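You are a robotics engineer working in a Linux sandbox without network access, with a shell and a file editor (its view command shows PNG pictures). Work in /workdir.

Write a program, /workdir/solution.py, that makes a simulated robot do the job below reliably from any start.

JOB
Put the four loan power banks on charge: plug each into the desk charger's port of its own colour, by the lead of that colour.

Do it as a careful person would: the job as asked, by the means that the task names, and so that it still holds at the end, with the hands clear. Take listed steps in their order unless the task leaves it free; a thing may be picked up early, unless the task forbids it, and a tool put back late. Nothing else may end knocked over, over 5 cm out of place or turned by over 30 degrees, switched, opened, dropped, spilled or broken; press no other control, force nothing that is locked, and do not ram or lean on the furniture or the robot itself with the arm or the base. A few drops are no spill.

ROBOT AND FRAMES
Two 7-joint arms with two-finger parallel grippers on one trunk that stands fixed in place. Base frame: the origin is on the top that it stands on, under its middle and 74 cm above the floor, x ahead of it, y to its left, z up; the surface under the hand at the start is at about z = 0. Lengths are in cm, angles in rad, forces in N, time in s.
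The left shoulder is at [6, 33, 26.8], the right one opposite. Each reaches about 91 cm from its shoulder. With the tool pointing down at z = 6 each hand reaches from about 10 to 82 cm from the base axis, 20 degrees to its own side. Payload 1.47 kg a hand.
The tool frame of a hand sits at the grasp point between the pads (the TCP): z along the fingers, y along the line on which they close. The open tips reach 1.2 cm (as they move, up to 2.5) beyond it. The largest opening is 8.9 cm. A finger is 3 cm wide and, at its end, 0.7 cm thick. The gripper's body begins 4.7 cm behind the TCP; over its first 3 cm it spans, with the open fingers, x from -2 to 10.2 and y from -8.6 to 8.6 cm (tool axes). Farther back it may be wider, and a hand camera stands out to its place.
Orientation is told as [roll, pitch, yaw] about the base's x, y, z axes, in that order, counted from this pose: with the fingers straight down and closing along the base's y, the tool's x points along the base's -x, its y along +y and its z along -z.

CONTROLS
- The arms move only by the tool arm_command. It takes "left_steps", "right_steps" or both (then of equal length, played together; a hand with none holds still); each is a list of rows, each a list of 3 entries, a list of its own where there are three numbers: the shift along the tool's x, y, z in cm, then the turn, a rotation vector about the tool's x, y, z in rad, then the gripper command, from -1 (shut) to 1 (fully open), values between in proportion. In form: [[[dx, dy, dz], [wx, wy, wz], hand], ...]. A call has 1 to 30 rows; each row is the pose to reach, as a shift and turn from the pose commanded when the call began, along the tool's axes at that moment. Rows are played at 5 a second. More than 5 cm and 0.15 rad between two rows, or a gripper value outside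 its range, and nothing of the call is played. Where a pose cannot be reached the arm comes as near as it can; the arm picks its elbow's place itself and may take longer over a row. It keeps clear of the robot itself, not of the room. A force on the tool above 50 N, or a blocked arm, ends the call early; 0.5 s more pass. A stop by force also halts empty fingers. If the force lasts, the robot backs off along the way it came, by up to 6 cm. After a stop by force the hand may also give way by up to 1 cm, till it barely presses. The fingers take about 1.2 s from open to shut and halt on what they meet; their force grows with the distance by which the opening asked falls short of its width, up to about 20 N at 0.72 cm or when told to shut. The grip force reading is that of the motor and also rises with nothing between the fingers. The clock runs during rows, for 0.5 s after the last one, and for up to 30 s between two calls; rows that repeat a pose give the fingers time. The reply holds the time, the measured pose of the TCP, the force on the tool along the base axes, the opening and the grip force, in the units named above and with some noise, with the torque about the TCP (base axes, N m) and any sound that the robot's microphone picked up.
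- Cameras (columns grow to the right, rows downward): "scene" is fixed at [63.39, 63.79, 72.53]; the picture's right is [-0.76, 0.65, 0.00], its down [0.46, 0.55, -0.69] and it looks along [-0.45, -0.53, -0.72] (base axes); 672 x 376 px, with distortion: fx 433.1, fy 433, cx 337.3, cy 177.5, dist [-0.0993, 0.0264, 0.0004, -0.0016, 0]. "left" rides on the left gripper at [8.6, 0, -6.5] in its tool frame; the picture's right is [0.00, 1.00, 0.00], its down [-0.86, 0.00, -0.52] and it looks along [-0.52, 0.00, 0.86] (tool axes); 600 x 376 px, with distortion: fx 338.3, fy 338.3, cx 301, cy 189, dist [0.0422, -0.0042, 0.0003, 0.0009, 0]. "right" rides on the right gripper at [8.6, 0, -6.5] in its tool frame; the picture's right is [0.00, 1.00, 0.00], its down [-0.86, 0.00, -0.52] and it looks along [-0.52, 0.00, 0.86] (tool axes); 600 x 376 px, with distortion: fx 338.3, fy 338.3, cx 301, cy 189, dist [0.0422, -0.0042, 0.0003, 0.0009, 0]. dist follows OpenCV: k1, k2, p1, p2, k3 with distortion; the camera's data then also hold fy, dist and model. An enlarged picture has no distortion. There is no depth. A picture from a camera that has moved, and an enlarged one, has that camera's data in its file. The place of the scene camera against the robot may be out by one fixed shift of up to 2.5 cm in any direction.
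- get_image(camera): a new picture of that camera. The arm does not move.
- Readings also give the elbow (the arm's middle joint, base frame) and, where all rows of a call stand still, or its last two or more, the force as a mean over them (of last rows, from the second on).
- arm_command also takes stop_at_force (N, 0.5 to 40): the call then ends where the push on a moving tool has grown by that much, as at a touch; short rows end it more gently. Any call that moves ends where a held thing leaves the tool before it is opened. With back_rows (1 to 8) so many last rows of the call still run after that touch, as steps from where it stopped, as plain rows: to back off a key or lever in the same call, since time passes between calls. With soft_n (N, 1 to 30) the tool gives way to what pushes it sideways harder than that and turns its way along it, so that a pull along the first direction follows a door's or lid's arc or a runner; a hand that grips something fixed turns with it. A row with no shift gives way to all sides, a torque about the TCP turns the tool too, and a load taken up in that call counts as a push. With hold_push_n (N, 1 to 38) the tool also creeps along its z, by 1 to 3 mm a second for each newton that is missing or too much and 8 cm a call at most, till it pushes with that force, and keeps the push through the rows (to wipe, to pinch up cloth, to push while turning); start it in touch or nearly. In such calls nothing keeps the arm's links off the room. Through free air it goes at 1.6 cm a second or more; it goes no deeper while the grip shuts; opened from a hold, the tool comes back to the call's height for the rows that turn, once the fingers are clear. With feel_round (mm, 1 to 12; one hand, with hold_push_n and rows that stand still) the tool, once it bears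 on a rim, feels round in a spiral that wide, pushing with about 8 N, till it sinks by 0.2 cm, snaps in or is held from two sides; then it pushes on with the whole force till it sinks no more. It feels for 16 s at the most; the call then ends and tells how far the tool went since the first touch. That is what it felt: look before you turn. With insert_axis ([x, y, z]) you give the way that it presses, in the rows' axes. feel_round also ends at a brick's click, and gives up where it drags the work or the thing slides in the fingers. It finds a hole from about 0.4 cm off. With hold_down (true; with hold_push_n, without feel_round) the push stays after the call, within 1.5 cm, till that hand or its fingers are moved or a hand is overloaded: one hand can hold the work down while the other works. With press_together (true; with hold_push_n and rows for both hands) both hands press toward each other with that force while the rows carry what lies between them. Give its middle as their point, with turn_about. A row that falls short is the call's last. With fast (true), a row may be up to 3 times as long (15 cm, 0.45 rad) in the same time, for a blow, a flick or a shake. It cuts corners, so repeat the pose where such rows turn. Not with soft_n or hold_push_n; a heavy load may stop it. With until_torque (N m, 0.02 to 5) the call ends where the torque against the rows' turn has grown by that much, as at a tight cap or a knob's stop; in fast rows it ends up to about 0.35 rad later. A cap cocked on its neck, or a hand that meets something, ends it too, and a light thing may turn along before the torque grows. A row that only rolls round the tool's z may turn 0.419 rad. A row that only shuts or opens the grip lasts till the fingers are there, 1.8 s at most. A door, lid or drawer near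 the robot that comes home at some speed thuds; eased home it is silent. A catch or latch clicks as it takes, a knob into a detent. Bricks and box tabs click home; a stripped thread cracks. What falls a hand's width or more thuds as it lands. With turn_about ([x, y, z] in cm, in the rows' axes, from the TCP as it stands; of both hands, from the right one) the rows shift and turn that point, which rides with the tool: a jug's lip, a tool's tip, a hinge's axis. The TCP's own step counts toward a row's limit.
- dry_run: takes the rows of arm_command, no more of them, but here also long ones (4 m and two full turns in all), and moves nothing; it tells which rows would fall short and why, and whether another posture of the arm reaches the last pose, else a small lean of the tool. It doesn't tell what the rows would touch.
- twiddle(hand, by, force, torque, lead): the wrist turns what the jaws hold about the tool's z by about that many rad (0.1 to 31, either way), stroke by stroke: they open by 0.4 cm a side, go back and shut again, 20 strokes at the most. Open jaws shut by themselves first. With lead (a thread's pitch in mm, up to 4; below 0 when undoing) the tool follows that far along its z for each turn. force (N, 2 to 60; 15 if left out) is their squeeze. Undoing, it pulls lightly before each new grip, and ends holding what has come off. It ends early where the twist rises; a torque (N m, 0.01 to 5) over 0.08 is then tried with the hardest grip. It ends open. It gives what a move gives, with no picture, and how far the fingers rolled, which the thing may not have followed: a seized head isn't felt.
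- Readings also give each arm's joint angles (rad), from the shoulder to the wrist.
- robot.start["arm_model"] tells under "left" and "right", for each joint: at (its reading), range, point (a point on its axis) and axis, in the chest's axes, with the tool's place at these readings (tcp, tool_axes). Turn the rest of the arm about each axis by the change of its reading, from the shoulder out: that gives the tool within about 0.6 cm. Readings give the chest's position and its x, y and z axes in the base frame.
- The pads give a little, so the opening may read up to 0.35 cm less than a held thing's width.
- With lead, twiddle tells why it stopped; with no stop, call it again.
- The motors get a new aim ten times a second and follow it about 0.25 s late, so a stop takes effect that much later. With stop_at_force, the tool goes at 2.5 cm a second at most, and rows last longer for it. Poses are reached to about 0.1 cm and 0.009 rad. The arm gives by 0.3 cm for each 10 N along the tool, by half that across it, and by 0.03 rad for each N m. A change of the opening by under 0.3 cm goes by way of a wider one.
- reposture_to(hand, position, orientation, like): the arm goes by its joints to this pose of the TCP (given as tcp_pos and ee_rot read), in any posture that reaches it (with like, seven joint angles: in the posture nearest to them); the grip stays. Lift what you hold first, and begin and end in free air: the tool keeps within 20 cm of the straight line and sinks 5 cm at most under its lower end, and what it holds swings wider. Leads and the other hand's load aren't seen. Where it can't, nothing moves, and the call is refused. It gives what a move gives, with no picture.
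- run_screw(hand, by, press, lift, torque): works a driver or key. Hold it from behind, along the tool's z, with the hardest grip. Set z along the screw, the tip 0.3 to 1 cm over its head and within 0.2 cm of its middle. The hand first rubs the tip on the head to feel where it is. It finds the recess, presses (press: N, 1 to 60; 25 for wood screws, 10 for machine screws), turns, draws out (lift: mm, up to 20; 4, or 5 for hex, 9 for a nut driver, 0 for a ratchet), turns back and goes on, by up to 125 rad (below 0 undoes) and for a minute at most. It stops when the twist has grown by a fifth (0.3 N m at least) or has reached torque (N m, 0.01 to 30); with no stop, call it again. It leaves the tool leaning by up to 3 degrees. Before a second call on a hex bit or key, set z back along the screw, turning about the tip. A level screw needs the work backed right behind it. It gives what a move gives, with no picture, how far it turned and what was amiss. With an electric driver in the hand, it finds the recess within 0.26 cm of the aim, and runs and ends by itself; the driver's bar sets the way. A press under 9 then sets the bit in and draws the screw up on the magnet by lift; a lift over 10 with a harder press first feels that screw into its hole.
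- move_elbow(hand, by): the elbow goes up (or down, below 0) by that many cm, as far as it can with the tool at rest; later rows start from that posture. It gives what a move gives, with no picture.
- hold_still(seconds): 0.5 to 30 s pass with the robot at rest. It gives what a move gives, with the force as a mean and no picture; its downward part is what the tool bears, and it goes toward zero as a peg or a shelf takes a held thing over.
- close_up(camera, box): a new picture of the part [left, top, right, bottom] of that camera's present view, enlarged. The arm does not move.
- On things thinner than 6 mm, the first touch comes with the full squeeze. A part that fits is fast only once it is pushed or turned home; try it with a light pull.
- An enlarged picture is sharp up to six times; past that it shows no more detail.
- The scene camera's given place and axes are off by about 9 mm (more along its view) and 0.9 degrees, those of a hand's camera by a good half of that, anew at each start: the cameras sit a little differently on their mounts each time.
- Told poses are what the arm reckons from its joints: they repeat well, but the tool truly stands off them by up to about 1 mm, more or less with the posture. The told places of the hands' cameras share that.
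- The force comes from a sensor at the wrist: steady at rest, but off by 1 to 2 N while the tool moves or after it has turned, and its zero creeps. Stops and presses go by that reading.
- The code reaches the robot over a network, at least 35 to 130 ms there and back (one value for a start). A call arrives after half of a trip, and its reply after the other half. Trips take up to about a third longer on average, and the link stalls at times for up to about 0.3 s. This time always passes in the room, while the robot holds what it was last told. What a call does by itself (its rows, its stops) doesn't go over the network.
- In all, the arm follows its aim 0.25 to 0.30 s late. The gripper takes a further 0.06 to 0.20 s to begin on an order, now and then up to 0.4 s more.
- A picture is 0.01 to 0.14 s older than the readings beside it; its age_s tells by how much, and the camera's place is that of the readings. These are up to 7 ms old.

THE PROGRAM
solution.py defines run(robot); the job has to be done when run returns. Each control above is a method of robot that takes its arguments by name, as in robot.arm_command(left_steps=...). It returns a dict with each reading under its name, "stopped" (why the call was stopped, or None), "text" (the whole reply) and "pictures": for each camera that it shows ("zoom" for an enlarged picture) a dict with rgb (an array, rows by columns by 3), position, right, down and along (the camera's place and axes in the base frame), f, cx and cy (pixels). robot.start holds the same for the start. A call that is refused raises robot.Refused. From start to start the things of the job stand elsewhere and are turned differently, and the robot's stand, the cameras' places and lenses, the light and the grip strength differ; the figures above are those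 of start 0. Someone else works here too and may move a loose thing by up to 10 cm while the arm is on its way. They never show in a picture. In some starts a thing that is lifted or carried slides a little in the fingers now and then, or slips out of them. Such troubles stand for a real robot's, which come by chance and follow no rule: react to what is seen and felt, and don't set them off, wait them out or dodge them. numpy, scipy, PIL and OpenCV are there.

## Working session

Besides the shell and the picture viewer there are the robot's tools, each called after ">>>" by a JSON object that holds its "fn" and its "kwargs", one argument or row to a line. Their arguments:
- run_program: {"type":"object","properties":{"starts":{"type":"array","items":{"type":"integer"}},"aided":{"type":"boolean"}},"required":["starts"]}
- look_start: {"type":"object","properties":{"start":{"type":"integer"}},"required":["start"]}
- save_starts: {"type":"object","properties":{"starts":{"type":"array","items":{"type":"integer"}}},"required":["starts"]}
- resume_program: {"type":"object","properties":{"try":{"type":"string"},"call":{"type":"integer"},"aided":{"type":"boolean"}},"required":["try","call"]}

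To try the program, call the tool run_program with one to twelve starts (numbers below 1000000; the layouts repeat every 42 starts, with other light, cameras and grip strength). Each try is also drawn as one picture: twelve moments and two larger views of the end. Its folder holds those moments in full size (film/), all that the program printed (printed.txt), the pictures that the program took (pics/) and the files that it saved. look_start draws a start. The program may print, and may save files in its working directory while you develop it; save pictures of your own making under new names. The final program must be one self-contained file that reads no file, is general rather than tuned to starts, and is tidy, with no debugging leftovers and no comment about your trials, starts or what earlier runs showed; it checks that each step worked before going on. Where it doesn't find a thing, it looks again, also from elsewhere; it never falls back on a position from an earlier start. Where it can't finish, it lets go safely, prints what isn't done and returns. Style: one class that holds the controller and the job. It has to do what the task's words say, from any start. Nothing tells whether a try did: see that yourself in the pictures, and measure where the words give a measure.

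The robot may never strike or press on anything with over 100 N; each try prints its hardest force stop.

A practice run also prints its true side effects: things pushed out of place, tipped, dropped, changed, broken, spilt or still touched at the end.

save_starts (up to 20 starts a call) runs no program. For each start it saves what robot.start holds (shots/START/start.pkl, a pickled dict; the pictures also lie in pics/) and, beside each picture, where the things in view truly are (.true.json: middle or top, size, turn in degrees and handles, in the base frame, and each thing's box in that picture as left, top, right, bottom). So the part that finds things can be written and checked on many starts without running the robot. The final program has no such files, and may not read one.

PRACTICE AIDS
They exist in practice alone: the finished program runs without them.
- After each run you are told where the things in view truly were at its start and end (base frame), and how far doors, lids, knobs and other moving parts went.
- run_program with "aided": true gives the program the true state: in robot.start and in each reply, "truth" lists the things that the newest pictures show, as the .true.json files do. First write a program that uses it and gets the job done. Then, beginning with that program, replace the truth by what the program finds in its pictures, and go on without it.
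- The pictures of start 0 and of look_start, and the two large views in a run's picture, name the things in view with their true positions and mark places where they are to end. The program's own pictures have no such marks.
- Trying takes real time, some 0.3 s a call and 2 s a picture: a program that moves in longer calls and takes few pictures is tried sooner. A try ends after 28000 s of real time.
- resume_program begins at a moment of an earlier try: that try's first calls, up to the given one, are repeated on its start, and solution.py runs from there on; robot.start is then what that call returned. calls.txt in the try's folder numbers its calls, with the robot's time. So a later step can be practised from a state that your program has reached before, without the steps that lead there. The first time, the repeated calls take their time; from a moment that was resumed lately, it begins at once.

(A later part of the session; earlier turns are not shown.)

```bash
cd /workdir && cat src/b_job.py
```

```text
def make_plug(colour, kind, pose, **more):
    return SimpleNamespace(colour=colour, kind=kind, key=(colour, kind), pose=pose, **more)


def on_edge(plug):
    return bool(abs(np.sin(plug.pose[3])) > 0.58)


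def plug_corners(pose, kind, margin=0.0):
    """Corners of a box round a plug's body and sleeve."""
    return placed(pose, CORNERS * (PLUGS[kind].half + [0.5, 0, 0] + margin) - [0.5, 0, 0])


def seated_pose(port, kind):
    return np.r_[placed(port, [-PLUGS[kind].half[0], 0, 0]), port[3:]]


def judge_seat(views, port, colour, kind):
    """The pose of the plug in a port, or None if there is none, and whether it is home."""
    half, sights = PLUGS[kind].half, []
    for view in views:
        mask = colour_mask(view, colour)
        blank_out(mask, view, placed(port, CORNERS * [2, 5, 0] + [2, 0, half[2]]))
        sights.append((view, distance_field(mask)))

    def pose_of(x):
        angles = port[3:] + [0, *x[3:]]
        return np.r_[placed(port, x[:3]) - turn(angles) @ [half[0], 0, 0], angles]

    x, misfit = min((fit_outline(sights, kind, pose_of, [-gap, 0, 0, 0, 0], [0.5, 0.1, 0.1, 0.2, 0.2])
                     for gap in (0, 0.5)), key=itemgetter(1))
    gap = min(bare_shell(view, port, colour, kind) for view in views)
    for view in views:  #DBG
        note("check", colour, kind, gap, x, misfit, view=view, plug=(pose_of(x), kind), data=port)  #DBG
    if misfit > 0.08:
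        # Other cords hide too much of its outline.
        return (pose_of([-gap, 0, 0, 0, 0]) if np.isfinite(gap) else None), gap < 0.17
    return pose_of(x), x[0] > -0.22 and np.abs(x[3:]).max() < 0.075


# ---------------------------------------------------------------- grips

def usual_hold(kind):
    """Place (hand frame) and pitch of a plug that was gripped as intended."""
    return np.array([FINGER_HALF_WIDTH + OVERHANG - PLUGS[kind].half[0], 0, -GRIP_DEPTH, 0])


def held_pose(hand_pose, hold):
    angles = Rotation.from_matrix(turn(hand_pose[3:]) @ turn([0, hold[3], 0])).as_euler("xyz")
    return np.r_[placed(hand_pose, hold[:3]), angles]


def hand_pose_at(port, kind, hold, depth, aside=0.0, up=0.0):
    """The hand's pose that lines a held plug up with a port, its tip that deep in it."""
    shape = PLUGS[kind]
    angles = np.array([0, -hold[3], port[5]])
    middle = placed(port, [depth - shape.shell - shape.half[0], aside, up])
    return np.r_[middle - turn(angles) @ hold[:3], angles]


def at_height(pose, height):
    return np.r_[pose[:2], height, pose[3:]]


def upright(pose, height):
    return np.r_[pose[:2], height, 0, 0, pose[5]]


def drawn_back(pose, distance):
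    return np.r_[placed(pose, [-0.1 * distance, 0, distance]), pose[3:]]


def grip_pose(plug, shift=0.0, half_turns=0):
    """The hand's pose for gripping a plug, rolled square to it as far as the desk leaves room."""
    roll = wrapped(2 * plug.pose[3] - np.pi * on_edge(plug)) / 2 * (-1) ** half_turns
    most = np.clip((plug.pose[2] - 0.3) / 2, 0, 0.3) if abs(roll) > 0.25 else 0
    angles = np.array([np.clip(roll, -most, most), 0, plug.pose[5] + np.pi * half_turns])
    hold = usual_hold(plug.kind)[:3] + [-shift, 0, 0.35 * on_edge(plug)]
    pose = np.r_[plug.pose[:3] - turn(angles) @ hold, angles]
    return at_height(pose, max(pose[2], DESK_GRIP + 1.8 * abs(angles[0])))


def grip_opening(plug):
    """How far the fingers are open as they come down on a plug."""
    return 2 * lying_height(plug.kind, plug.pose[3] + np.pi / 2) + GRIP_PLAY


def make_grip(hand, plug, pose, direct=False, slack=0.0):
    """A way to take a plug: direct if it goes in without being laid down, by its cord if there is slack."""
    return SimpleNamespace(hand=hand, plug=plug, pose=pose, direct=direct, slack=slack)


def relay_grips(plug, shift):
    """The grips at one spot of a plug: by either hand, with its wrist wound either way."""
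    return [make_grip(hand, plug, grip_pose(plug, shift, turns)) for hand, turns in product(SIDE, (-2, 0, 2))]


def direct_grips(plug):
    """The grips for plugging in. A plug on its edge is taken from the front, to be handed over."""
    passed_on = on_edge(plug)
    return [make_grip(hand, plug, grip_pose(plug, GRIP_SHIFTS[-passed_on], turns + SIDE[hand] * passed_on), True)
            for hand, turns in product(SIDE, (-2, 0, 2))]


def cord_pose(points, place):
    """The hand's pose for gripping a cord at a place; None unless it runs straight and single there."""
    piece = points[np.linalg.norm(points[:, :2] - place[:2], axis=1) < 2, :2]
    if len(piece) < 20:
        return None
    spreads, axes = np.linalg.eigh(np.cov(piece.T))
    if spreads[0] > 0.04 or spreads[1] < 0.8:
        return None
    return np.r_[piece.mean(0), DESK_GRIP, 0, 0, np.arctan2(axes[1, 1], axes[0, 1])]


def entanglement(pose, opening, cords, colour):
    """How fingers that come down at a pose meet the other cords, and how that of one colour.

    Each is 2 if they get it between them, 1 if they tread on it, and else 0.
    """
    levels = {}
    for name, points in cords.items():
        x, y, _ = np.abs(within(upright(pose, 0), points)).T
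        levels[name] = sum(np.count_nonzero((x < FINGER_HALF_WIDTH) & (y < opening / 2 + margin)) > 5
                           for margin in (0.15, FINGER_PROFILE[1][0]))
    own = levels.pop(colour)
    return max(levels.values()), own


class ChargingJob:
    """The controller and the job. A step that fails raises RuntimeError with the reason."""

    def __init__(self, robot):
        self.robot = robot
        self.reading = robot.start
        self.heard = ""
        self.shoulder = {hand: np.array(robot.start["arm_model"][hand]["point"][0][:2]) for hand in SIDE}
        self.aim = {hand: self.measured(hand) for hand in SIDE}
        self.opening = {hand: FULL_OPENING for hand in SIDE}
        self.mount = {hand: np.zeros(6) for hand in SIDE}
        self.white = {hand: WHITE for hand in SIDE}
        self.rack = None
        self.rack_seen_by = {}
        self.ports = {}         # (colour, kind): the port's place along the rack
        self.last_seen = {}     # (colour, kind): where the plug lay
        self.cords = {}         # colour: desk points that the lead covered in the last overview
        self.bad_places = defaultdict(list)     # (colour, kind): where the plug lay awkwardly
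        self.seated = set()
        self.loose = {}         # (colour, kind): pose of a plug that is not home in its port
        self.goes = Counter()                   # (colour, kind): how often the plug was gone for
        self.misses = Counter()                 # (colour, kind): failed goes since the last good one
        self.held = None        # the grip, while a lead is in the fingers

    # ------------------------------------------------------------ arms

    def bearing(self, hand, place):
        away = place[:2] - self.shoulder[hand]
        return np.arctan2(away[1], away[0])

    def radius(self, hand, place):
        return np.linalg.norm(place[:2] - self.shoulder[hand])

    def measured(self, hand):
        """The hand's pose, its yaw counted on through full turns as the wrist is wound."""
        pose = np.r_[self.reading[f"{hand}_tcp_pos"], self.reading[f"{hand}_ee_rot"]]
        wound = self.bearing(hand, pose) + SIDE[hand] * (self.reading[f"{hand}_joint angles"][6] + np.pi)
        pose[5] = wound + wrapped(pose[5] - wound)
        return pose

    def wrist_room(self, hand, pose):
        """How far the wrist is from the end of its range; below 0 the elbow has to help."""
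        wound = SIDE[hand] * (pose[5] - self.bearing(hand, pose))
        return min(wound, 2 * np.pi - wound)

    def strain(self, hand, pose):
        """How awkward an upright pose is for an arm; infinite where it is out of reach."""
        radius, room = self.radius(hand, pose), self.wrist_room(hand, pose)
        if not REACH[0] < radius < REACH[1] or room < -ELBOW_HELP:
            return np.inf
        return 2 * max(0, 0.15 - room) + max(0, radius - 58) / 10 + max(0, 24 - radius) / 5

    def rows(self, hand, poses):
        start, rows = self.aim[hand], []
        tool = turn(start[3:]) @ TO_TOOL
        grip = float(np.clip(2 * self.opening[hand] / FULL_OPENING - 1, -1, 1))
        for pose in poses:
            vector = Rotation.from_matrix(tool.T @ turn(pose[3:]) @ TO_TOOL).as_rotvec()
            if abs(pose[5] - start[5]) > np.pi:
                vector -= 2 * np.pi * unit(vector)
            rows.append([((pose[:3] - start[:3]) @ tool).tolist(), vector.tolist(), grip])
        return {f"{hand}_steps": rows}

    def reachable(self, hand, poses):
        return "fall short" not in self.robot.dry_run(**self.rows(hand, poses))["text"]

    def play(self, hand, poses, **options):
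        """Play one call's rows and keep track of the commanded pose; True if all were reached."""
        start = self.aim[hand]
        self.reading = self.robot.arm_command(**self.rows(hand, poses), **options)
        self.heard += str(self.reading.get("heard", ""))
        stopped, now = self.reading["stopped"], self.measured(hand)
        if not stopped and "out of reach" not in self.reading["text"]:
            self.aim[hand] = poses[-1].copy()
            return True
        if stopped and "row's line" in stopped:
            path = np.concatenate([np.linspace(a, b, 40) for a, b in zip([start] + poses, poses)])
            now = path[np.linalg.norm((path - now) * [1, 1, 1, 3, 3, 3], axis=1).argmin()]
        self.aim[hand] = now
        return False

    def move(self, hand, *waypoints, step=4.0, force=None):
        """Go through waypoints in straight lines; False if stopped, as at the given force."""
        poses = [self.aim[hand]]
        for goal in waypoints:
            change = goal - poses[-1]
            count = max(np.linalg.norm(change[:3]) / step, np.abs(change[3:]).sum() / 0.145)
            poses.extend(np.linspace(poses[-1], goal, int(np.ceil(count - 1e-6)) + 1)[1:])
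        poses = poses[1:] + poses[-1:]
        options = {"stop_at_force": force} if force else {}
        return all(self.play(hand, poses[i:i + 30], **options) for i in range(0, len(poses), 30))

    def glide(self, hand, *waypoints, step=4.0, force=None):
        """A move through free air, which has to get there."""
        if not self.move(hand, *waypoints, step=step, force=force):
            raise RuntimeError(f"the {hand} hand did not get through: "
                               f"{self.reading['stopped'] or 'out of reach'}")
        drift = self.measured(hand) - self.aim[hand]
        self.aim[hand] += drift if np.abs(drift[:3]).max() > 0.3 else 0.3 * drift

    def set_grip(self, hand, opening):
        """Open or shut the fingers in place; gives the opening that they came to."""
        self.opening[hand] = opening
        self.play(hand, [self.aim[hand]] * 2)
        return self.reading[f"{hand}_opening"]

    def route(self, hand, start, goal, via=()):
        """Waypoints to a goal that turn the wrist evenly and keep off the arm's own base."""
        corners = np.array([start[:2], *via, goal[:2]])
        along = np.r_[0, np.cumsum(np.linalg.norm(np.diff(corners, axis=0), axis=1) + 0.01)]
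        wound = [pose[5] - self.bearing(hand, pose) for pose in (start, goal)]
        nearest = min(self.radius(hand, start), self.radius(hand, goal), 24)
        count = int(max(along[-1] / 12, abs(goal[5] - start[5]) / 1.2)) + 1
        waypoints = []
        for gone in np.union1d(along, np.linspace(0, along[-1], count + 1)):
            share = gone / along[-1]
            pose = start + share * (goal - start)
            pose[:2] = [np.interp(gone, along, corners[:, axis]) for axis in (0, 1)]
            away = pose[:2] - self.shoulder[hand]
            pose[:2] += unit(away) * max(0, nearest - np.linalg.norm(away))
            pose[5] = self.bearing(hand, pose) + wound[0] + share * (wound[1] - wound[0])
            waypoints.append(pose)
        return waypoints

    def rise(self, hand):
        """Take the empty hand clear of the desk; at a slant if a joint's end is in the way."""
        goal = upright(self.aim[hand], SWING_HEIGHT)
        outward = np.r_[unit(goal[:2] - self.shoulder[hand]), 0, 0, 0, 0]
        for slant in (0, 5, -5):
            if self.aim[hand][2] < SWING_HEIGHT - 1:
                self.move(hand, goal + slant * outward, step=2.5)
        if self.aim[hand][2] < HOVER_HEIGHT - 1:
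            raise RuntimeError(f"the {hand} hand cannot be raised")

    def swing(self, hand, goal):
        """Take the empty hand high over the desk to a pose; the elbow leans only to help the wrist."""
        self.rise(hand)
        bearing = self.bearing(hand, goal)
        wrist = SIDE[hand] * (goal[5] - bearing) - np.pi
        lean = np.sign(wrist) * (self.wrist_room(hand, goal) < 0.25)
        posture = [-SIDE[hand] * bearing - 1.2 * lean, -0.3, 1.2 * lean, 2.2, 0.3 * lean, 1.2,
                   np.clip(wrist, -2.8, 2.8)]
        self.reading = self.robot.reposture_to(
            hand=hand, position=goal[:3].tolist(), orientation=wrapped(goal[3:]).tolist(),
            like=[float(angle) for angle in posture])
        self.aim[hand] = self.measured(hand)
        if self.reading["stopped"]:
            raise RuntimeError(f"the {hand} arm did not get through: {self.reading['stopped']}")

    def park(self, hand):
        rest = np.r_[self.shoulder[hand] + [24, 11 * SIDE[hand]], 32, 0, 0, 0.7 * SIDE[hand]]
        if np.abs(self.aim[hand] - rest).max() > 0.5:
            self.swing(hand, rest)

    def travel(self, hand, goal, opening):
        """Park the other hand, then swing this one to a pose and set its fingers."""
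        self.park(OTHER[hand])
        if np.abs((self.aim[hand] - goal) * [1, 1, 1, 10, 10, 10]).max() > 0.3:
            self.swing(hand, at_height(goal, max(goal[2], SWING_HEIGHT)))
        if goal[2] < SWING_HEIGHT or opening != self.opening[hand]:
            self.opening[hand] = opening
            self.glide(hand, goal)

    # ------------------------------------------------------------ looking

    def look(self, hand):
        picture = self.robot.get_image(camera=hand)["pictures"][hand]
        return make_view(picture, self.mount[hand], self.white[hand])

    def zoom(self, hand, points):
        """An enlarged picture of the part of the present view that holds these points."""
        pose = self.measured(hand)
        right, along = turn(pose[3:]) @ [0, 1, 0], turn(pose[3:]) @ CAMERA_AXIS
        view = make_view(dict(self.robot.start["pictures"][hand], position=placed(pose, CAMERA_PLACE),
                              right=right, down=np.cross(along, right), along=along),
                         self.mount[hand], WHITE)
        pixels = project(view, points)
        half = np.clip((np.ptp(pixels, axis=0) / view.size).max(), 1 / 6, 1) * view.size / 2
        middle = np.clip((pixels.min(0) + pixels.max(0)) / 2, half, view.size - half)
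        box = np.round(np.r_[middle - half, middle + half]).astype(int).tolist()
< truncated lines 311-684 >
..., back, above), step=2, force=6)
        self.last_seen[self.held.plug.key] = self.aim[hand][:3] * [1, 1, 0]
        note("lay down", cost, pose, self.aim[hand] - above)  #DBG
        if self.move(hand, upright(self.aim[hand], DESK_GRIP + 1.2), step=0.5, force=5):
            self.move(hand, upright(self.aim[hand], DESK_GRIP - 0.04), step=0.2, force=3)
        self.let_go(hand)

    def tug(self, plug):
        """Pull a plug that is hidden, or that the fingers cannot get at, into the open by its cord."""
        self.bad_places[plug.key].append(plug.pose)
        for _ in self.overviews(plug.pose):
            grip = self.approach(self.cord_grips(plug))
            if grip:
                self.bad_places[plug.key].append(grip.pose)
                seen = cord_pose(self.lead_points(self.look(grip.hand), plug.colour), grip.pose)
                note("tug", *plug.key, plug.pose[:2], seen)  #DBG
                if seen is not None and self.fits(np.r_[seen[:2], grip.pose[2:]], CORD_OPENING):
                    grip.pose = np.r_[seen[:2], grip.pose[2:]]
                self.close_on(grip, CORD_OPENING, CORD_WIDTH / 2)
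                self.lay_down()
                return
        raise RuntimeError("no part of the lead can be gripped")

    def slide_out(self, plug):
        """Draw a plug away from the rack with the fingertips on its top; False if they have no room."""
        x, y, _ = within(self.rack, plug.pose[:3])
        yaw = self.rack[5] + (0 if x < 0.5 else -np.sign(y) * np.pi / 2)
        top = np.r_[plug.pose[:2], plug.pose[2] + lying_height(plug.kind, plug.pose[3]) + FINGER_REACH, 0, 0, yaw]
        for ahead, aside in product(np.arange(1.2, -2, -0.2), (0, -0.8, 0.8, -1.5, 1.5)):
            pose = np.r_[placed(top, [ahead, aside, 0]), top[3:]]
            if self.fits(pose, 0.4):
                break
        else:
            return False
        hand, pose = min(product(SIDE, pose + np.outer([0, 1, -1], [0, 0, 0, 0, 0, np.pi])),
                         key=lambda way: self.strain(*way) + self.radius(*way) / 100)
        note("slide out", *plug.key, plug.pose, hand, ahead, aside)  #DBG
        self.bad_places[plug.key].append(plug.pose)
        self.travel(hand, at_height(pose, HOVER_HEIGHT), 0.4)
        self.glide(hand, at_height(pose, pose[2] + 0.6), step=0.5, force=5)
        if self.move(hand, at_height(pose, pose[2] - 0.45), step=0.1, force=2):
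            raise RuntimeError("the fingertips did not meet the plug")
        # The plug follows for less than half of the stroke.
        stroke = np.r_[turn([0, 0, yaw]) @ [max(1.5, 3 + 1.6 * ahead), 0, 0], 0, 0, 0]
        self.play(hand, list(np.linspace(self.aim[hand], self.aim[hand] - stroke, 14)), hold_push_n=3)
        self.aim[hand] = self.measured(hand)
        return True

    def dislodge(self, plug):
        """Move a plug that cannot be gripped where it lies."""
        self.misses[plug.key] = 0
        tries = sum(np.linalg.norm(place[:2] - plug.pose[:2]) < 0.7 for place in self.bad_places[plug.key])
        if tries > 1 or self.rack_distance(plug.pose[:3]) > 6 or not self.slide_out(plug):
            self.tug(plug)

    def carrying_route(self, grip, start, goal):
        """Waypoints that take a held plug low over the desk, round the hanging cords, to a pose."""
        up, back = self.lifted(start)
        (x, first, _), (_, last, _) = within(self.rack, [back[:3], goal[:3]])
        bend, via = 0.7 * first + 0.3 * last, []
        if abs(last - first) > 22:
            via = [(min(x, -16), bend), (-14, last)]
            towing = (grip.plug.colour, MATE[grip.plug.kind]) not in self.seated
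            if towing and any(min(first, last) < self.ports[key] < max(first, last) for key in self.seated):
                # A wide berth, a little past the port, leaves the trailing plug clear of the cords.
                end = np.clip(goal[1] + 12 * np.sign(last - first), -18, 18) - self.rack[1]
                via = [(TOWING_LANE, bend), (TOWING_LANE, end)]
        via = [placed(self.rack, [*corner, 0])[:2] for corner in via]
        return [up, *self.route(grip.hand, back, upright(goal, CARRY_HEIGHT), via), goal]

    def carry(self, goal):
        hand = self.held.hand
        self.glide(hand, *self.carrying_route(self.held, self.aim[hand], goal), step=2.5)

    def hand_over(self):
        """Pass a plug that is held on edge to the other hand, which then holds it flat; gives that hold."""
        grip, giver, taker = self.held, self.held.hand, OTHER[self.held.hand]
        width = 2 * PLUGS[grip.plug.kind].half[1]
        giving, taking, hold = self.meeting(grip, self.fresh_hold())
        self.carry(giving)
        self.swing(taker, drawn_back(taking, 10))
        self.set_grip(taker, width + 1.4)
        arrived = self.move(taker, taking, step=0.5, force=5)
        note("taker", arrived, within(taking, self.measured(taker)[:3]), self.reading["stopped"])  #DBG
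        self.look(taker)  #DBG
        taken = arrived and self.set_grip(taker, 0) > width - 0.2
        note("hand over", giver, hold, self.reading[f"{taker}_opening"], self.reading[f"{taker}_force"])  #DBG
        self.let_go(giver if taken else taker, 10)
        self.held = make_grip(taker, make_plug(*grip.plug.key, upright(taking, 0)), taking) if taken else grip
        self.park(giver if taken else taker)
        if not taken:
            raise RuntimeError("the other hand did not get hold of the plug")
        self.glide(taker, upright(taking, taking[2]))
        return hold

    def measure_hold(self, hand, colour, kind, expected, felt):
        """See how the plug sits in the fingers: its place (hand frame) and pitch."""
        if not self.grips_across(hand, 2 * PLUGS[kind].half[1]):
            raise RuntimeError("the plug has slipped from the grip")
        pose = self.measured(hand)
        view = self.zoom(hand, plug_corners(held_pose(pose, expected), kind, 0.6))
        hold = fit_hold(view, pose, colour, kind, expected, felt)
        note("hold", colour, kind, hold, None if hold is None else hold - expected, view=view, plug=(held_pose(pose, expected if hold is None else hold), kind), data=(pose, expected, felt))  #DBG
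        if hold is None:
            raise RuntimeError("the plug cannot be made out in the fingers")
        overhang = hold[0] + PLUGS[kind].half[0] - FINGER_HALF_WIDTH
        if abs(hold[3]) > 0.35 or hold[2] < -FINGER_REACH - 0.2 or not 0.1 + 1.8 * max(0, -hold[3]) < overhang < 1.6:
            raise RuntimeError("the plug sits badly in the fingers")
        return hold

    def depth_in(self, hand, port, kind, hold):
        shape = PLUGS[kind]
        tip = placed(held_pose(self.measured(hand), hold), [shape.half[0] + shape.shell, 0, 0])
        return within(port, tip)[0]

    def insert(self, hold):
        """Line the held plug up with its port, push it home and let go."""
        hand, (colour, kind) = self.held.hand, self.held.plug.key
        port, felt = self.port(colour, kind, hand), False
        for probe in PROBES:
            hold = self.measure_hold(hand, colour, kind, hold, felt)
            self.glide(hand, hand_pose_at(port, kind, hold, -0.95), step=1)
            view = self.zoom(hand, placed(port, CORNERS * [0, 1.2, 0.8]))
            seen = find_port(view, port, kind, 0.3)
            note("port", colour, kind, None if seen is None else seen - port, view=view, port=(port if seen is None else seen, kind))  #DBG
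            port = port if seen is None else seen
            ready = hand_pose_at(port, kind, hold, -0.35, *probe)
            self.glide(hand, ready, step=1)
            if self.press_home(hand, port, kind, hold):
                note("seated", colour, kind, hand, probe, within(seated_pose(port, kind), held_pose(self.measured(hand), hold)[:3]))  #DBG
                self.seated.add((colour, kind))
                self.let_go(hand)
                return
            # Where the tip met the face tells how far the plug really juts out.
            depth = self.depth_in(hand, port, kind, hold)
            felt = abs(depth) < 0.7
            self.glide(hand, ready, step=0.4)
            self.glide(hand, hand_pose_at(port, kind, hold, -STANDOFF), step=1)
            if felt:
                hold = hold - np.r_[turn([0, hold[3], 0]) @ [depth, 0, 0], 0]
        raise RuntimeError("the plug does not go into its port")

    def press_home(self, hand, port, kind, hold):
        """Push the held plug toward its port; True if it snapped in."""
        inward = np.r_[turn(port[3:])[:, 0], 0, 0, 0]
        self.heard = self.heard.replace("snap", "")
        for force in (18, 26):
            left = max(0, PLUGS[kind].shell - self.depth_in(hand, port, kind, hold))
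            self.move(hand, self.aim[hand] + (left + ARM_GIVE * force) * inward, step=0.15, force=force)
            note("press", force, self.depth_in(hand, port, kind, hold), self.heard, self.reading[f"{hand}_force"])  #DBG
            depth = self.depth_in(hand, port, kind, hold)
            if depth > PLUGS[kind].shell - 0.03 if "snap" in self.heard else depth < 0.25:
                break
        return "snap" in self.heard

    def reseat(self, key):
        """Pull out a plug that sits loose or askew in its port, and plug it in anew."""
        plug = make_plug(*key, self.loose.pop(key))
        hand = "left" if self.ports[key] > 0 else "right"
        grip = make_grip(hand, plug, grip_pose(plug))
        self.travel(hand, at_height(grip.pose, HOVER_HEIGHT), 3.0)
        self.close_on(grip, grip_opening(plug) - 0.35, 2 * CORD_WIDTH)
        hold = self.fresh_hold()
        for depth in (PLUGS[plug.kind].shell - 0.4, -STANDOFF):
            self.glide(hand, hand_pose_at(self.port(*key, hand), plug.kind, hold, depth), step=0.3)
        self.insert(hold)

    def fetch(self, plug, plugging):
        """Take a plug to its port, or else to where it is easier to take from."""
        grip = self.approach(self.grip_options(plug, plugging))
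        if grip:
            plug = self.inspect(grip.hand, plug)
            grip = self.approach(self.grip_options(plug, plugging))
        if not grip:
            self.dislodge(plug)
            return
        self.close_on(grip, grip_opening(plug), 2 * CORD_WIDTH)
        square = self.grips_across(grip.hand, 2 * PLUGS[plug.kind].half[1 + on_edge(plug)])
        if not square:
            self.bad_places[plug.key].append(plug.pose)
        if square and grip.direct:
            hold = self.hand_over() if on_edge(plug) else self.fresh_hold()
            self.carry(hand_pose_at(self.port(*plug.key, self.held.hand), plug.kind, hold, -STANDOFF))
            self.insert(hold)
        else:
            self.lay_down()

    def recover(self):
        """After a failed step, lay down what the fingers may still hold."""
        if not self.held:
            return
        hand = self.held.hand
        self.last_seen[self.held.plug.key] = self.aim[hand][:3] * [1, 1, 0]
        try:
            if self.reading[f"{hand}_opening"] > CORD_WIDTH / 2:
                self.lay_down()
        except RuntimeError as reason:
            print(f"laying the plug down: {reason}")
        if self.held:
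            self.let_go(hand)

    def attempt(self, colour):
        """One go at a lead: a plug into its port, or to where the next go has it easier."""
        key = max((key for key in self.missing() if key[0] == colour), key=lambda key: key in self.loose)
        if key in self.loose:
            self.reseat(key)
            return
        plugs = self.search(colour, self.expected_place(*key))
        if not plugs:
            self.tug(make_plug(*key, np.r_[self.expected_place(*key), 0, 0, 0]))
            return
        # The plug that would fare worse by waiting goes in first. If that would still leave
        # its mate hard to get at, the mate is laid out in the open beforehand.
        plugs.sort(key=lambda plug: self.fate(*plug.key, plug.pose[:3]))
        staging = len(plugs) > 1 and self.fate(*plugs[0].key, plugs[0].pose[:3])[0]
        plug = plugs[0 if staging else -1]
        self.goes[plug.key] += 1
        try:
            self.fetch(plug, not staging)
        except (RuntimeError, self.robot.Refused):
            self.misses[plug.key] += 1
            raise
        self.misses[plug.key] = 0

    def connect(self, colour):
        """Plug in both ends of a lead, or leave it for the next round if that keeps failing."""
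        failures = 0
        for _ in range(ATTEMPTS):
            if failures == PATIENCE or all((colour, kind) in self.seated for kind in PLUGS):
                return
            try:
                if "pop" in self.heard:
                    self.check_ports()
                self.attempt(colour)
            except (RuntimeError, self.robot.Refused) as reason:
                print(f"{colour} lead: {reason}")
                failures += 1
                self.recover()

    # ------------------------------------------------------------ the job

    def missing(self):
        return [key for key in product(HUES, PLUGS) if key not in self.seated]

    def check_ports(self):
        """Look from two sides whether each plug that was pushed in still sits flush and straight."""
        self.heard = ""
        for hand, side in SIDE.items():
            views = {key: [] for key in self.seated if self.ports[key] * side > 0}
            for aside in (3, 24) if views else ():
                self.travel(hand, np.r_[placed(self.rack, [1, aside * side, 25]), 0, 0.4, 0.25 * side], 0.4)
                for (colour, kind), seen in views.items():
                    home = seated_pose(self.port(colour, kind, hand), kind)
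                    seen.append(self.zoom(hand, plug_corners(home, kind, 1.0)))
            for key, seen in views.items():
                pose, home = judge_seat(seen, self.port(*key, hand), *key)
                if not home:
                    print(f"{key[1]} {key[0]} plug: it has come loose")
                    self.seated.remove(key)
                    if pose is not None:
                        self.loose[key] = pose

    def work(self):
        self.survey()
        for _ in range(ROUNDS):
            colours = {colour for colour, _ in self.missing()}
            while colours:
                colour = self.next_lead(sorted(colours))
                colours.remove(colour)
                self.connect(colour)
            self.check_ports()
            if not self.missing():
                return

    def run(self):
        for step in (self.work, partial(self.park, "left"), partial(self.park, "right")):
            try:
                step()
            except (RuntimeError, self.robot.Refused) as reason:
                print(f"stopped: {reason}")
        for colour, kind in self.missing():
            print(f"not done: the {kind} {colour} plug is not in its port")
        if not self.missing():
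            print("all four power banks are on charge")


def run(robot):
    ChargingJob(robot).run()
```

```bash
cd /workdir && sed -n 305,690p src/b_job.py
```

```text
                              right=right, down=np.cross(along, right), along=along),
                         self.mount[hand], WHITE)
        pixels = project(view, points)
        half = np.clip((np.ptp(pixels, axis=0) / view.size).max(), 1 / 6, 1) * view.size / 2
        middle = np.clip((pixels.min(0) + pixels.max(0)) / 2, half, view.size - half)
        box = np.round(np.r_[middle - half, middle + half]).astype(int).tolist()
        picture = self.robot.close_up(camera=hand, box=box)["pictures"]["zoom"]
        return make_view(picture, self.mount[hand], self.white[hand])

    def face(self, hand, point, angles, distance):
        """Point the open hand's camera at a place from a distance."""
        pose = np.r_[point - turn(angles) @ (CAMERA_PLACE + distance * CAMERA_AXIS), angles]
        self.travel(hand, pose, FULL_OPENING)

    def lead_mask(self, view, colour):
        """The pixels of a lead, without the rack and the plugs that sit in it."""
        mask = colour_mask(view, colour)
        box = placed(self.rack, list(product(*(np.linspace(*span, 8) for span in PAINTED_BOX))))
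        blank_out(mask, view, box)
        for key in self.seated:
            blank_out(mask, view, plug_corners(seated_pose(self.port(*key), key[1]), key[1], 0.25))
        return mask

    def lead_points(self, view, colour):
        """The points of the desk that a lead covers."""
        pixels = np.argwhere(self.lead_mask(view, colour))[:, ::-1]
        return on_level(view, pixels, 0.2) if len(pixels) else np.empty((0, 3))

    # ------------------------------------------------------------ the rack

    def port(self, colour, kind, hand=None):
        rack = self.rack_seen_by.get(hand, self.rack)
        return np.r_[placed(rack, [0, self.ports[colour, kind], 0]), rack[3:]]

    def nearer_hand(self, place):
        return min(SIDE, key=lambda hand: self.radius(hand, place))

    def rack_views(self):
        """Pictures in which to look for the charger, from one place after another."""
        for hand in SIDE:
            yield make_view(self.robot.start["pictures"][hand], self.mount[hand], WHITE)
        for (x, y, z), hand in product(((37, 4, 26), (46, 12, 28), (30, 20, 28)), SIDE):
            self.travel(hand, np.array([x, y * SIDE[hand], z, 0, 0, 0.0]), FULL_OPENING)
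            yield self.look(hand)

    def calibrate(self, hand, colours):
        """Measure a camera's mount error and the rack's pose on the charger's patches."""
        side, views = SIDE[hand], []
        front = placed(self.rack, list(product((-1, 3.5), (-7.8, 7.8), (-1, 2))))
        for distance in (22, 25):
            for angles in ((0, 0, 0), (-0.35, -0.1, 0.1 * side), (0, -0.45, -0.2 * side),
                           (0.35, -0.1, 0.1 * side), (0, -0.15, 0.7 * side)):
                self.face(hand, front.mean(0), self.rack[3:] + angles, distance)
                views.append(self.zoom(hand, front))
            fit = fit_charger(views, self.rack, colours)
            if fit:
                self.mount[hand], self.rack_seen_by[hand] = fit
                gaps = placed(fit[1], (top_patches()[1:] + top_patches()[:-1]) / 2)
                self.white[hand] = np.median([chroma(sample(view.rgb, project(view, gaps)))
                                              for view in views], axis=(0, 1))
                note("calibrated", hand, *fit, self.white[hand])  #DBG
                return
        raise RuntimeError(f"the {hand} camera could not be calibrated on the charger")

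    def read_banks(self, hand):
        """Read the colours of the banks on a hand's side of the charger."""
        places = [y for y in BANK_PORTS if y * SIDE[hand] > 0]
        for pitch in (0, -0.3, 0.3):
            self.face(hand, placed(self.rack, [0, 15 * SIDE[hand], 0]), self.rack[3:] + [0, pitch, 0], 26)
            view = self.look(hand)
            colours = [colour_at(view, placed(self.rack, [(1.2, y + aside, 1.2) for aside in range(-2, 3)]))
                       for y in places]
            if None not in colours:
                self.ports.update({(colour, "small"): y for colour, y in zip(colours, places)})
                return
        raise RuntimeError("the colours of the banks could not be made out")

    def survey(self):
        """Find the rack, calibrate both cameras and see where ports and plugs are."""
        found = next(filter(None, map(find_charger, self.rack_views())), None)
        if not found:
            raise RuntimeError("the charger was not found")
        self.rack, colours = found
        self.ports.update({(colour, "wide"): y for colour, y in zip(colours, CHARGER_PORTS)})
        for hand in reversed(SIDE):
            self.calibrate(hand, colours)
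            self.rack = np.mean(list(self.rack_seen_by.values()), axis=0)
            self.read_banks(hand)
            _, view = next(self.overviews(self.shoulder[hand]))
            for colour in HUES:
                self.plugs_in_sight(hand, view, colour)
        if len(self.ports) < len(HUES) * len(PLUGS):
            raise RuntimeError("not every colour has a bank")

    # ------------------------------------------------------------ finding plugs

    def overview(self, hand, place):
        """Look down on the desk from above a place and note where the leads lie."""
        yaw = SIDE[hand] * max(0, SIDE[hand] * self.bearing(hand, place))
        self.travel(hand, np.r_[place[:2], 33, 0, 0.4, yaw], 0.4)
        view = self.look(hand)
        self.cords = {colour: self.lead_points(view, colour) for colour in HUES}
        return view

    def overviews(self, place):
        """(hand, overview) from one point after another, on the side of a place first."""
        sides = sorted(SIDE, key=lambda hand: SIDE[hand] * (self.rack[1] - place[1]))
        for (x, y), hand in product(LOOKOUTS, sides):
            yield hand, self.overview(hand, placed(self.rack, [x, y * SIDE[hand], 0]))

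    def expected_place(self, colour, kind):
        if (colour, kind) in self.seated:
            return self.port(colour, kind)[:3]
        return self.last_seen.get((colour, kind), self.port(colour, kind)[:3])

    def sighting(self, view, colour, kind, pose, misfit):
        """A plug as a picture shows it, with the points beside it that each cord covers."""
        cords = {}
        for name in HUES:
            mask = self.lead_mask(view, name)
            if name == colour:
                blank_out(mask, view, plug_corners(pose, kind, 0.12))
                blank_out(mask, view, placed(pose, CORNERS * [4, 0.6, 0.6] - [4, 0, 0]))
            top, places = desk_map(view, mask, pose[:2] - 4.5, pose[:2] + 4.5, 0.1, pose[2])
            cords[name] = places[top > 0]
        return make_plug(colour, kind, pose, misfit=misfit, eye=view.origin, cords=cords)

    def plugs_in_sight(self, hand, view, colour):
        """The unplugged plugs of a lead in an overview, each made sure of in an enlarged picture."""
        cell, found = 0.12, {}
        wanted = [kind for kind in PLUGS if (colour, kind) not in self.seated]
        top, places = desk_map(view, self.lead_mask(view, colour), (4, view.origin[1] - 45),
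                               (75, view.origin[1] + 45), cell, 0.5)
        for spot in thick_spots(top, places, cell):
            close = self.zoom(hand, spot + CORNERS * [3.2, 3.2, 0])
            misfit, kind, pose = recognise_plug(close, self.lead_mask(close, colour), spot, wanted)
            note("spot", colour, spot, kind, pose, misfit, view=close, plug=(pose, kind))  #DBG
            if misfit < (found[kind].misfit if kind in found else 0.065):
                found[kind] = self.sighting(close, colour, kind, pose, misfit)
                self.last_seen[colour, kind] = pose[:3]
            if sum(plug.misfit < 0.04 for plug in found.values()) == len(wanted):
                break
        return list(found.values())

    def search(self, colour, place):
        """A lead's unplugged plugs, as the first overview that shows any has them."""
        for hand, view in self.overviews(place):
            found = self.plugs_in_sight(hand, view, colour)
            if found:
                return found
        return []

    def inspect(self, hand, plug):
        """Measure the plug under a hand from both its sides and from above."""
        above, poses = upright(self.aim[hand], HOVER_HEIGHT), []
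        for aside in (-7.5, 7.5):
            place = placed(above, [1.5, aside, 0])
            pose = np.r_[place, 0, 0, above[5] + self.bearing(hand, place) - self.bearing(hand, above)]
            if np.isfinite(self.strain(hand, pose)) and self.reachable(hand, [*poses, pose, above]):
                poses.append(pose)
        sights = []
        for pose in (*poses, above):
            self.glide(hand, pose)
            view = self.zoom(hand, plug_corners(plug.pose, plug.kind, 1.5))
            sights.append((view, distance_field(self.lead_mask(view, plug.colour))))
        plug = self.sighting(view, *plug.key, *measure_plug(sights, plug))
        for view, _ in sights:  #DBG
            note("inspect", *plug.key, plug.pose, plug.misfit, view=view, plug=(plug.pose, plug.kind), points=plug.cords)  #DBG
        if plug.misfit > 0.065:
            raise RuntimeError("the plug does not lie as it was seen")
        return plug

    # ------------------------------------------------------------ planning

    def rack_distance(self, points):
        """Level distance from the rack of the nearest of these points."""
        local = within(self.rack, points).reshape(-1, 3)[:, :2]
        return np.linalg.norm(local - np.clip(local, *np.transpose(RACK_PLAN)), axis=1).min()

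    def fits(self, pose, opening):
        """Whether the fingers keep off the rack, the plugs that sit in it and their stiff cord ends."""
        rims = [np.linspace((front, side * half, top), end, 60) for front, half, top in RACK_BLOCKS
                for side in (-1, 1) for end in ((front, 0, top), (RACK_PLAN[0][1], side * half, top))]
        points = [placed(self.rack, np.concatenate(rims))]
        top = [*product((-1, 0, 1), (-1, 1), [1]), *product((-2, -3, -4), (-0.5, 0.5), [0])]
        for colour, kind in self.seated:
            points.append(placed(seated_pose(self.port(colour, kind), kind), top * PLUGS[kind].half))
        x, y, z = within(pose, np.concatenate(points)).T
        half_span = opening / 2 + np.interp(z + FINGER_REACH, *FINGER_PROFILE)
        return np.maximum(np.abs(x) - FINGER_HALF_WIDTH, np.abs(y) - half_span).min() > 0.2

    def fate(self, colour, kind, place):
        """Whether a plug is left hard to get at once its mate has gone in, and how far it is dragged."""
        port = self.port(colour, MATE[kind])
        toward = placed(port, [-CORD_ZONE, 0, -PORT_HEIGHT]) - place
        drag = max(0, np.linalg.norm(toward) - LEAD_SPAN)
        trail = np.linspace(place, place + unit(toward) * drag, 10)
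        x, y, _ = within(port, trail[-1])
        return bool(drag > 2 and self.rack_distance(trail) < 7 or x > -CORD_ZONE and abs(y) < 6), drag

    def meeting(self, grip, hold):
        """The poses of giver and taker, leaning apart, as a plug is handed over, and the taker's hold."""
        side, anchor = SIDE[grip.hand], self.ports[grip.plug.colour, MATE[grip.plug.kind]]
        aside = np.clip(-self.rack[1], anchor - 16, anchor + 16)
        place = placed(self.rack, [HANDOVER_PLACE[0], aside, HANDOVER_PLACE[1]])
        taken = np.array([2 * FINGER_HALF_WIDTH + HANDOVER_GAP - hold[0], 0, -GRIP_DEPTH, 0])
        giving, taking = (np.array([side * np.pi / 4, 0, yaw]) for yaw in (side * np.pi, 0))
        return (np.r_[place - turn(giving) @ hold[:3], giving],
                np.r_[place - turn(taking) @ taken[:3], taking], taken)

    def effort(self, grip):
        """How awkward a grip and the way on from it are; infinite if they cannot be done."""
        hand, plug = grip.hand, grip.plug
        cost = self.strain(hand, grip.pose)
        if np.isinf(cost):
            return cost
        if not grip.direct:
            return cost + self.resting_place(grip, grip.pose)[0]
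        ready = hand_pose_at(self.port(*plug.key), plug.kind, usual_hold(plug.kind), PLUGS[plug.kind].shell)
        swing = abs(grip.pose[5] - SIDE[hand] * np.pi * on_edge(plug) - ready[5])
        cost += self.strain(OTHER[hand] if on_edge(plug) else hand, ready) + 0.5 * swing
        return cost if swing < np.pi + 0.5 else np.inf

    def free_places(self, grip, start):
        """(cost, place) on the desk for a held lead, the best first: near, in the clear, with a slack cord."""
        colour, kind = grip.plug.key
        clutter = cKDTree(np.concatenate([*self.cords.values(), [self.rack[:3]]])[:, :2])
        mate_is_in = (colour, MATE[kind]) in self.seated
        mate = self.expected_place(colour, MATE[kind])
        places = []
        for x, y in product(np.arange(17.5, self.rack[0] - 6, 2.4), np.arange(-36, 37, 3.0)):
            place = np.array([x, start[1] + y, PLUGS[kind].half[2]])
            if (np.linalg.norm(place[:2] - mate[:2]) < LEAD_SPAN - 2 - grip.slack * mate_is_in
                    and self.rack_distance(place) > CORD_ZONE + grip.slack / 2
                    and (mate_is_in or not self.fate(colour, kind, place + [3, 0, 0])[0])):
                cost = 0.1 * np.linalg.norm(place[:2] - start[:2]) + max(0, 4.5 - clutter.query(place[:2])[0])
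                cost += sum(0.5 * max(0, 9 + grip.slack - np.linalg.norm(place[:2] - bad[:2]))
                            for bad in self.bad_places[colour, kind])
                places.append((cost, place))
        return sorted(places, key=itemgetter(0))

    def resting_place(self, grip, start):
        """(cost, pose) for laying a held lead down so that its plug is easy to take on from there."""
        best = (np.inf, start)
        for cost, place in self.free_places(grip, start):
            for swing in sorted(np.arange(-7, 8) * 0.4, key=abs) if cost < best[0] else ():
                pose = np.r_[place, 0, 0, start[5] + swing]
                total = cost + 0.6 * abs(swing) + self.strain(grip.hand, pose)
                # The cord may turn the plug a little as it is let go.
                for spring in (-0.3, 0.3) if total < best[0] and not grip.slack else ():
                    yaw = wrapped(grip.plug.pose[5] + pose[5] - grip.pose[5] + spring)
                    plug = make_plug(*grip.plug.key, np.r_[place, np.pi / 2 * on_edge(grip.plug), 0, yaw])
                    total += 0.3 * min(map(self.effort, direct_grips(plug)))
                if total < best[0]:
                    best = (total, pose)
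        return best

    def grip_options(self, plug, plugging):
        """The grips that there is room for, the best first.

        Those that keep failing are left out. Cords in the way count for less after a few goes.
        """
        skipped, goes, opening = self.misses[plug.key] // 2, self.goes[plug.key], grip_opening(plug)
        groups = [direct_grips(plug)] if plugging and not skipped else []
        ranked = []
        for grips in groups + [relay_grips(plug, shift) for shift in GRIP_SHIFTS[skipped:]]:
            others, own = entanglement(grips[0].pose, opening, plug.cords, plug.colour)
            if self.fits(grips[0].pose, opening) and (others < 2 or goes % 3 == 0):
                ranked.append((2 * max(0, others - goes // 3) + max(0, own - goes // 2), grips))
        note("room", [(int(self.fits(g[0].pose, opening)), *map(int, entanglement(g[0].pose, opening, plug.cords, plug.colour))) for g in groups + [relay_grips(plug, shift) for shift in GRIP_SHIFTS]])  #DBG
        for _, grips in sorted(ranked, key=itemgetter(0)):
            costs = np.array([self.effort(grip) for grip in grips])
            yield from (grips[index] for index in costs.argsort() if np.isfinite(costs[index]))

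    def cord_grips(self, plug):
        """Grips on a plug's cord where it lies straight and free, the nearest to the plug first."""
        points, shunned = self.cords[plug.colour], list(self.bad_places[plug.key])
        for key in self.seated:
            points = points[np.linalg.norm(points[:, :2] - self.port(*key)[:2], axis=1) > CORD_ZONE]
        for point in points[np.argsort(np.linalg.norm(points - plug.pose[:3], axis=1))]:
            if any(np.linalg.norm(point[:2] - place[:2]) < 1.5 for place in shunned):
                continue
            pose = cord_pose(points, point)
            if pose is None or not self.fits(pose, CORD_OPENING + 1):
                continue
            if entanglement(pose, CORD_OPENING, self.cords, plug.colour)[0]:
                continue
            shunned.append(point)
            slack = np.clip(np.linalg.norm(point[:2] - plug.pose[:2]), 3, 8)
            ways = product(SIDE, pose + np.outer(range(-2, 3), [0, 0, 0, 0, 0, np.pi]))
            hand, pose = min(ways, key=lambda way: self.strain(*way) + self.radius(*way) / 50
                             - self.wrist_room(*way) / 10)
            if np.isfinite(self.strain(hand, pose)):
                yield make_grip(hand, plug, pose, slack=slack)

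    def hover(self, grip):
        """Bring the hand high over a grip; whether the way down and onward is in reach from there."""
        hand, plug, way = grip.hand, grip.plug, [grip.pose]
        if grip.direct:
            hold = np.r_[within(grip.pose, plug.pose[:3]), 0]
            goal = hand_pose_at(self.port(*plug.key), plug.kind, hold, 0)
            way += self.carrying_route(grip, grip.pose, self.meeting(grip, hold)[0] if on_edge(plug) else goal)
        try:
            self.travel(hand, upright(grip.pose, SWING_HEIGHT), self.opening[hand])
        except self.robot.Refused:
            note("unreachable (refused)", hand, way[0])  #DBG
            return False
        self.opening[hand] = 4.0
        note("hover", *plug.key, hand, grip.pose, within(grip.pose, plug.pose[:3])[0], grip.direct, grip.slack)  #DBG
        return self.reachable(hand, way)

    def approach(self, grips):
        """Bring a hand over the first of some grips that is in reach; gives that grip, or None."""
        return next(filter(self.hover, grips), None)

    def next_lead(self, colours):
        """The lead whose way to its ports passes over the fewest plugs of the others."""
        def cost(colour):
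            span = [self.port(colour, kind)[1] for kind in PLUGS]
            span += [place[1] for key, place in self.last_seen.items() if key[0] == colour]
            covered = [key for key, place in self.last_seen.items()
                       if key[0] != colour and key not in self.seated
                       and min(span) - 4 < place[1] < max(span) + 4]
            return len(covered), np.ptp(span)
        return min(colours, key=cost)

    # ------------------------------------------------------------ handling plugs

    def close_on(self, grip, opening, least):
        """Lower the open fingers to a grip and shut them on something of the least thickness given."""
        hand, pose = grip.hand, grip.pose
        self.opening[hand] = opening
        self.glide(hand, at_height(pose, HOVER_HEIGHT - 1), at_height(pose, pose[2] + 1.8), step=2.5)
        self.move(hand, pose, step=0.25, force=4)
        short = self.measured(hand)[2] - pose[2]
        if short > 0.6:
            raise RuntimeError("the fingers do not get down far enough")
        self.held = grip
        thickness = self.set_grip(hand, 0)
        if short > 0.12 and thickness > least:
            # A finger stood on something. Closer to the plug it may get past.
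            note("second bite", short, thickness)  #DBG
            self.set_grip(hand, thickness + 0.4)
            self.move(hand, pose, step=0.1, force=3)
            thickness = self.set_grip(hand, 0)
        note("picked", hand, self.measured(hand) - pose, thickness)  #DBG
        if thickness < least:
            self.let_go(hand)
            raise RuntimeError(f"the grip missed: the fingers shut to {thickness:.2f} cm")

    def fresh_hold(self):
        """Place (hand frame) and pitch of the plug that the fingers have just shut on."""
        pose = self.held.plug.pose
        return np.r_[within(self.measured(self.held.hand), pose[:3]) * [1, 0, 1], pose[4]]

    def grips_across(self, hand, width):
        """Whether the fingers hold something of this width; their pads give a little."""
        return -0.2 < self.reading[f"{hand}_opening"] - width < 0.08

    def let_go(self, hand, distance=2.5):
        """Open a little and draw the fingers out along themselves."""
        self.set_grip(hand, self.reading[f"{hand}_opening"] + 0.8)
        self.held = None
        clear = drawn_back(self.aim[hand], distance)
        self.move(hand, clear, at_height(clear, max(clear[2], SWING_HEIGHT)), step=2)

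    def lifted(self, pose):
        """Waypoints that raise a held plug and take it away from the rack."""
        up = at_height(pose, max(CARRY_HEIGHT, pose[2]))
        return up, up - np.r_[turn(self.rack[3:])[:, 0], 0, 0, 0] * max(0, within(self.rack, up[:3])[0] + 6)

    def lay_down(self):
        """Lay the held lead down in a free place."""
        hand = self.held.hand
        cost, pose = self.resting_place(self.held, self.aim[hand])
        up, back = self.lifted(self.aim[hand])
        above = upright(pose if np.isfinite(cost) else back, CARRY_HEIGHT)
        self.glide(hand, up, step=2)
        # A cord that comes taut ends the way early, before it pulls a plug out.
        self.move(hand, *self.route(hand, back, above), step=2, force=6)
        self.last_seen[self.held.plug.key] = self.aim[hand][:3] * [1, 1, 0]
        note("lay down", cost, pose, self.aim[hand] - above)  #DBG
        if self.move(hand, upright(self.aim[hand], DESK_GRIP + 1.2), step=0.5, force=5):
            self.move(hand, upright(self.aim[hand], DESK_GRIP - 0.04), step=0.2, force=3)
        self.let_go(hand)
```

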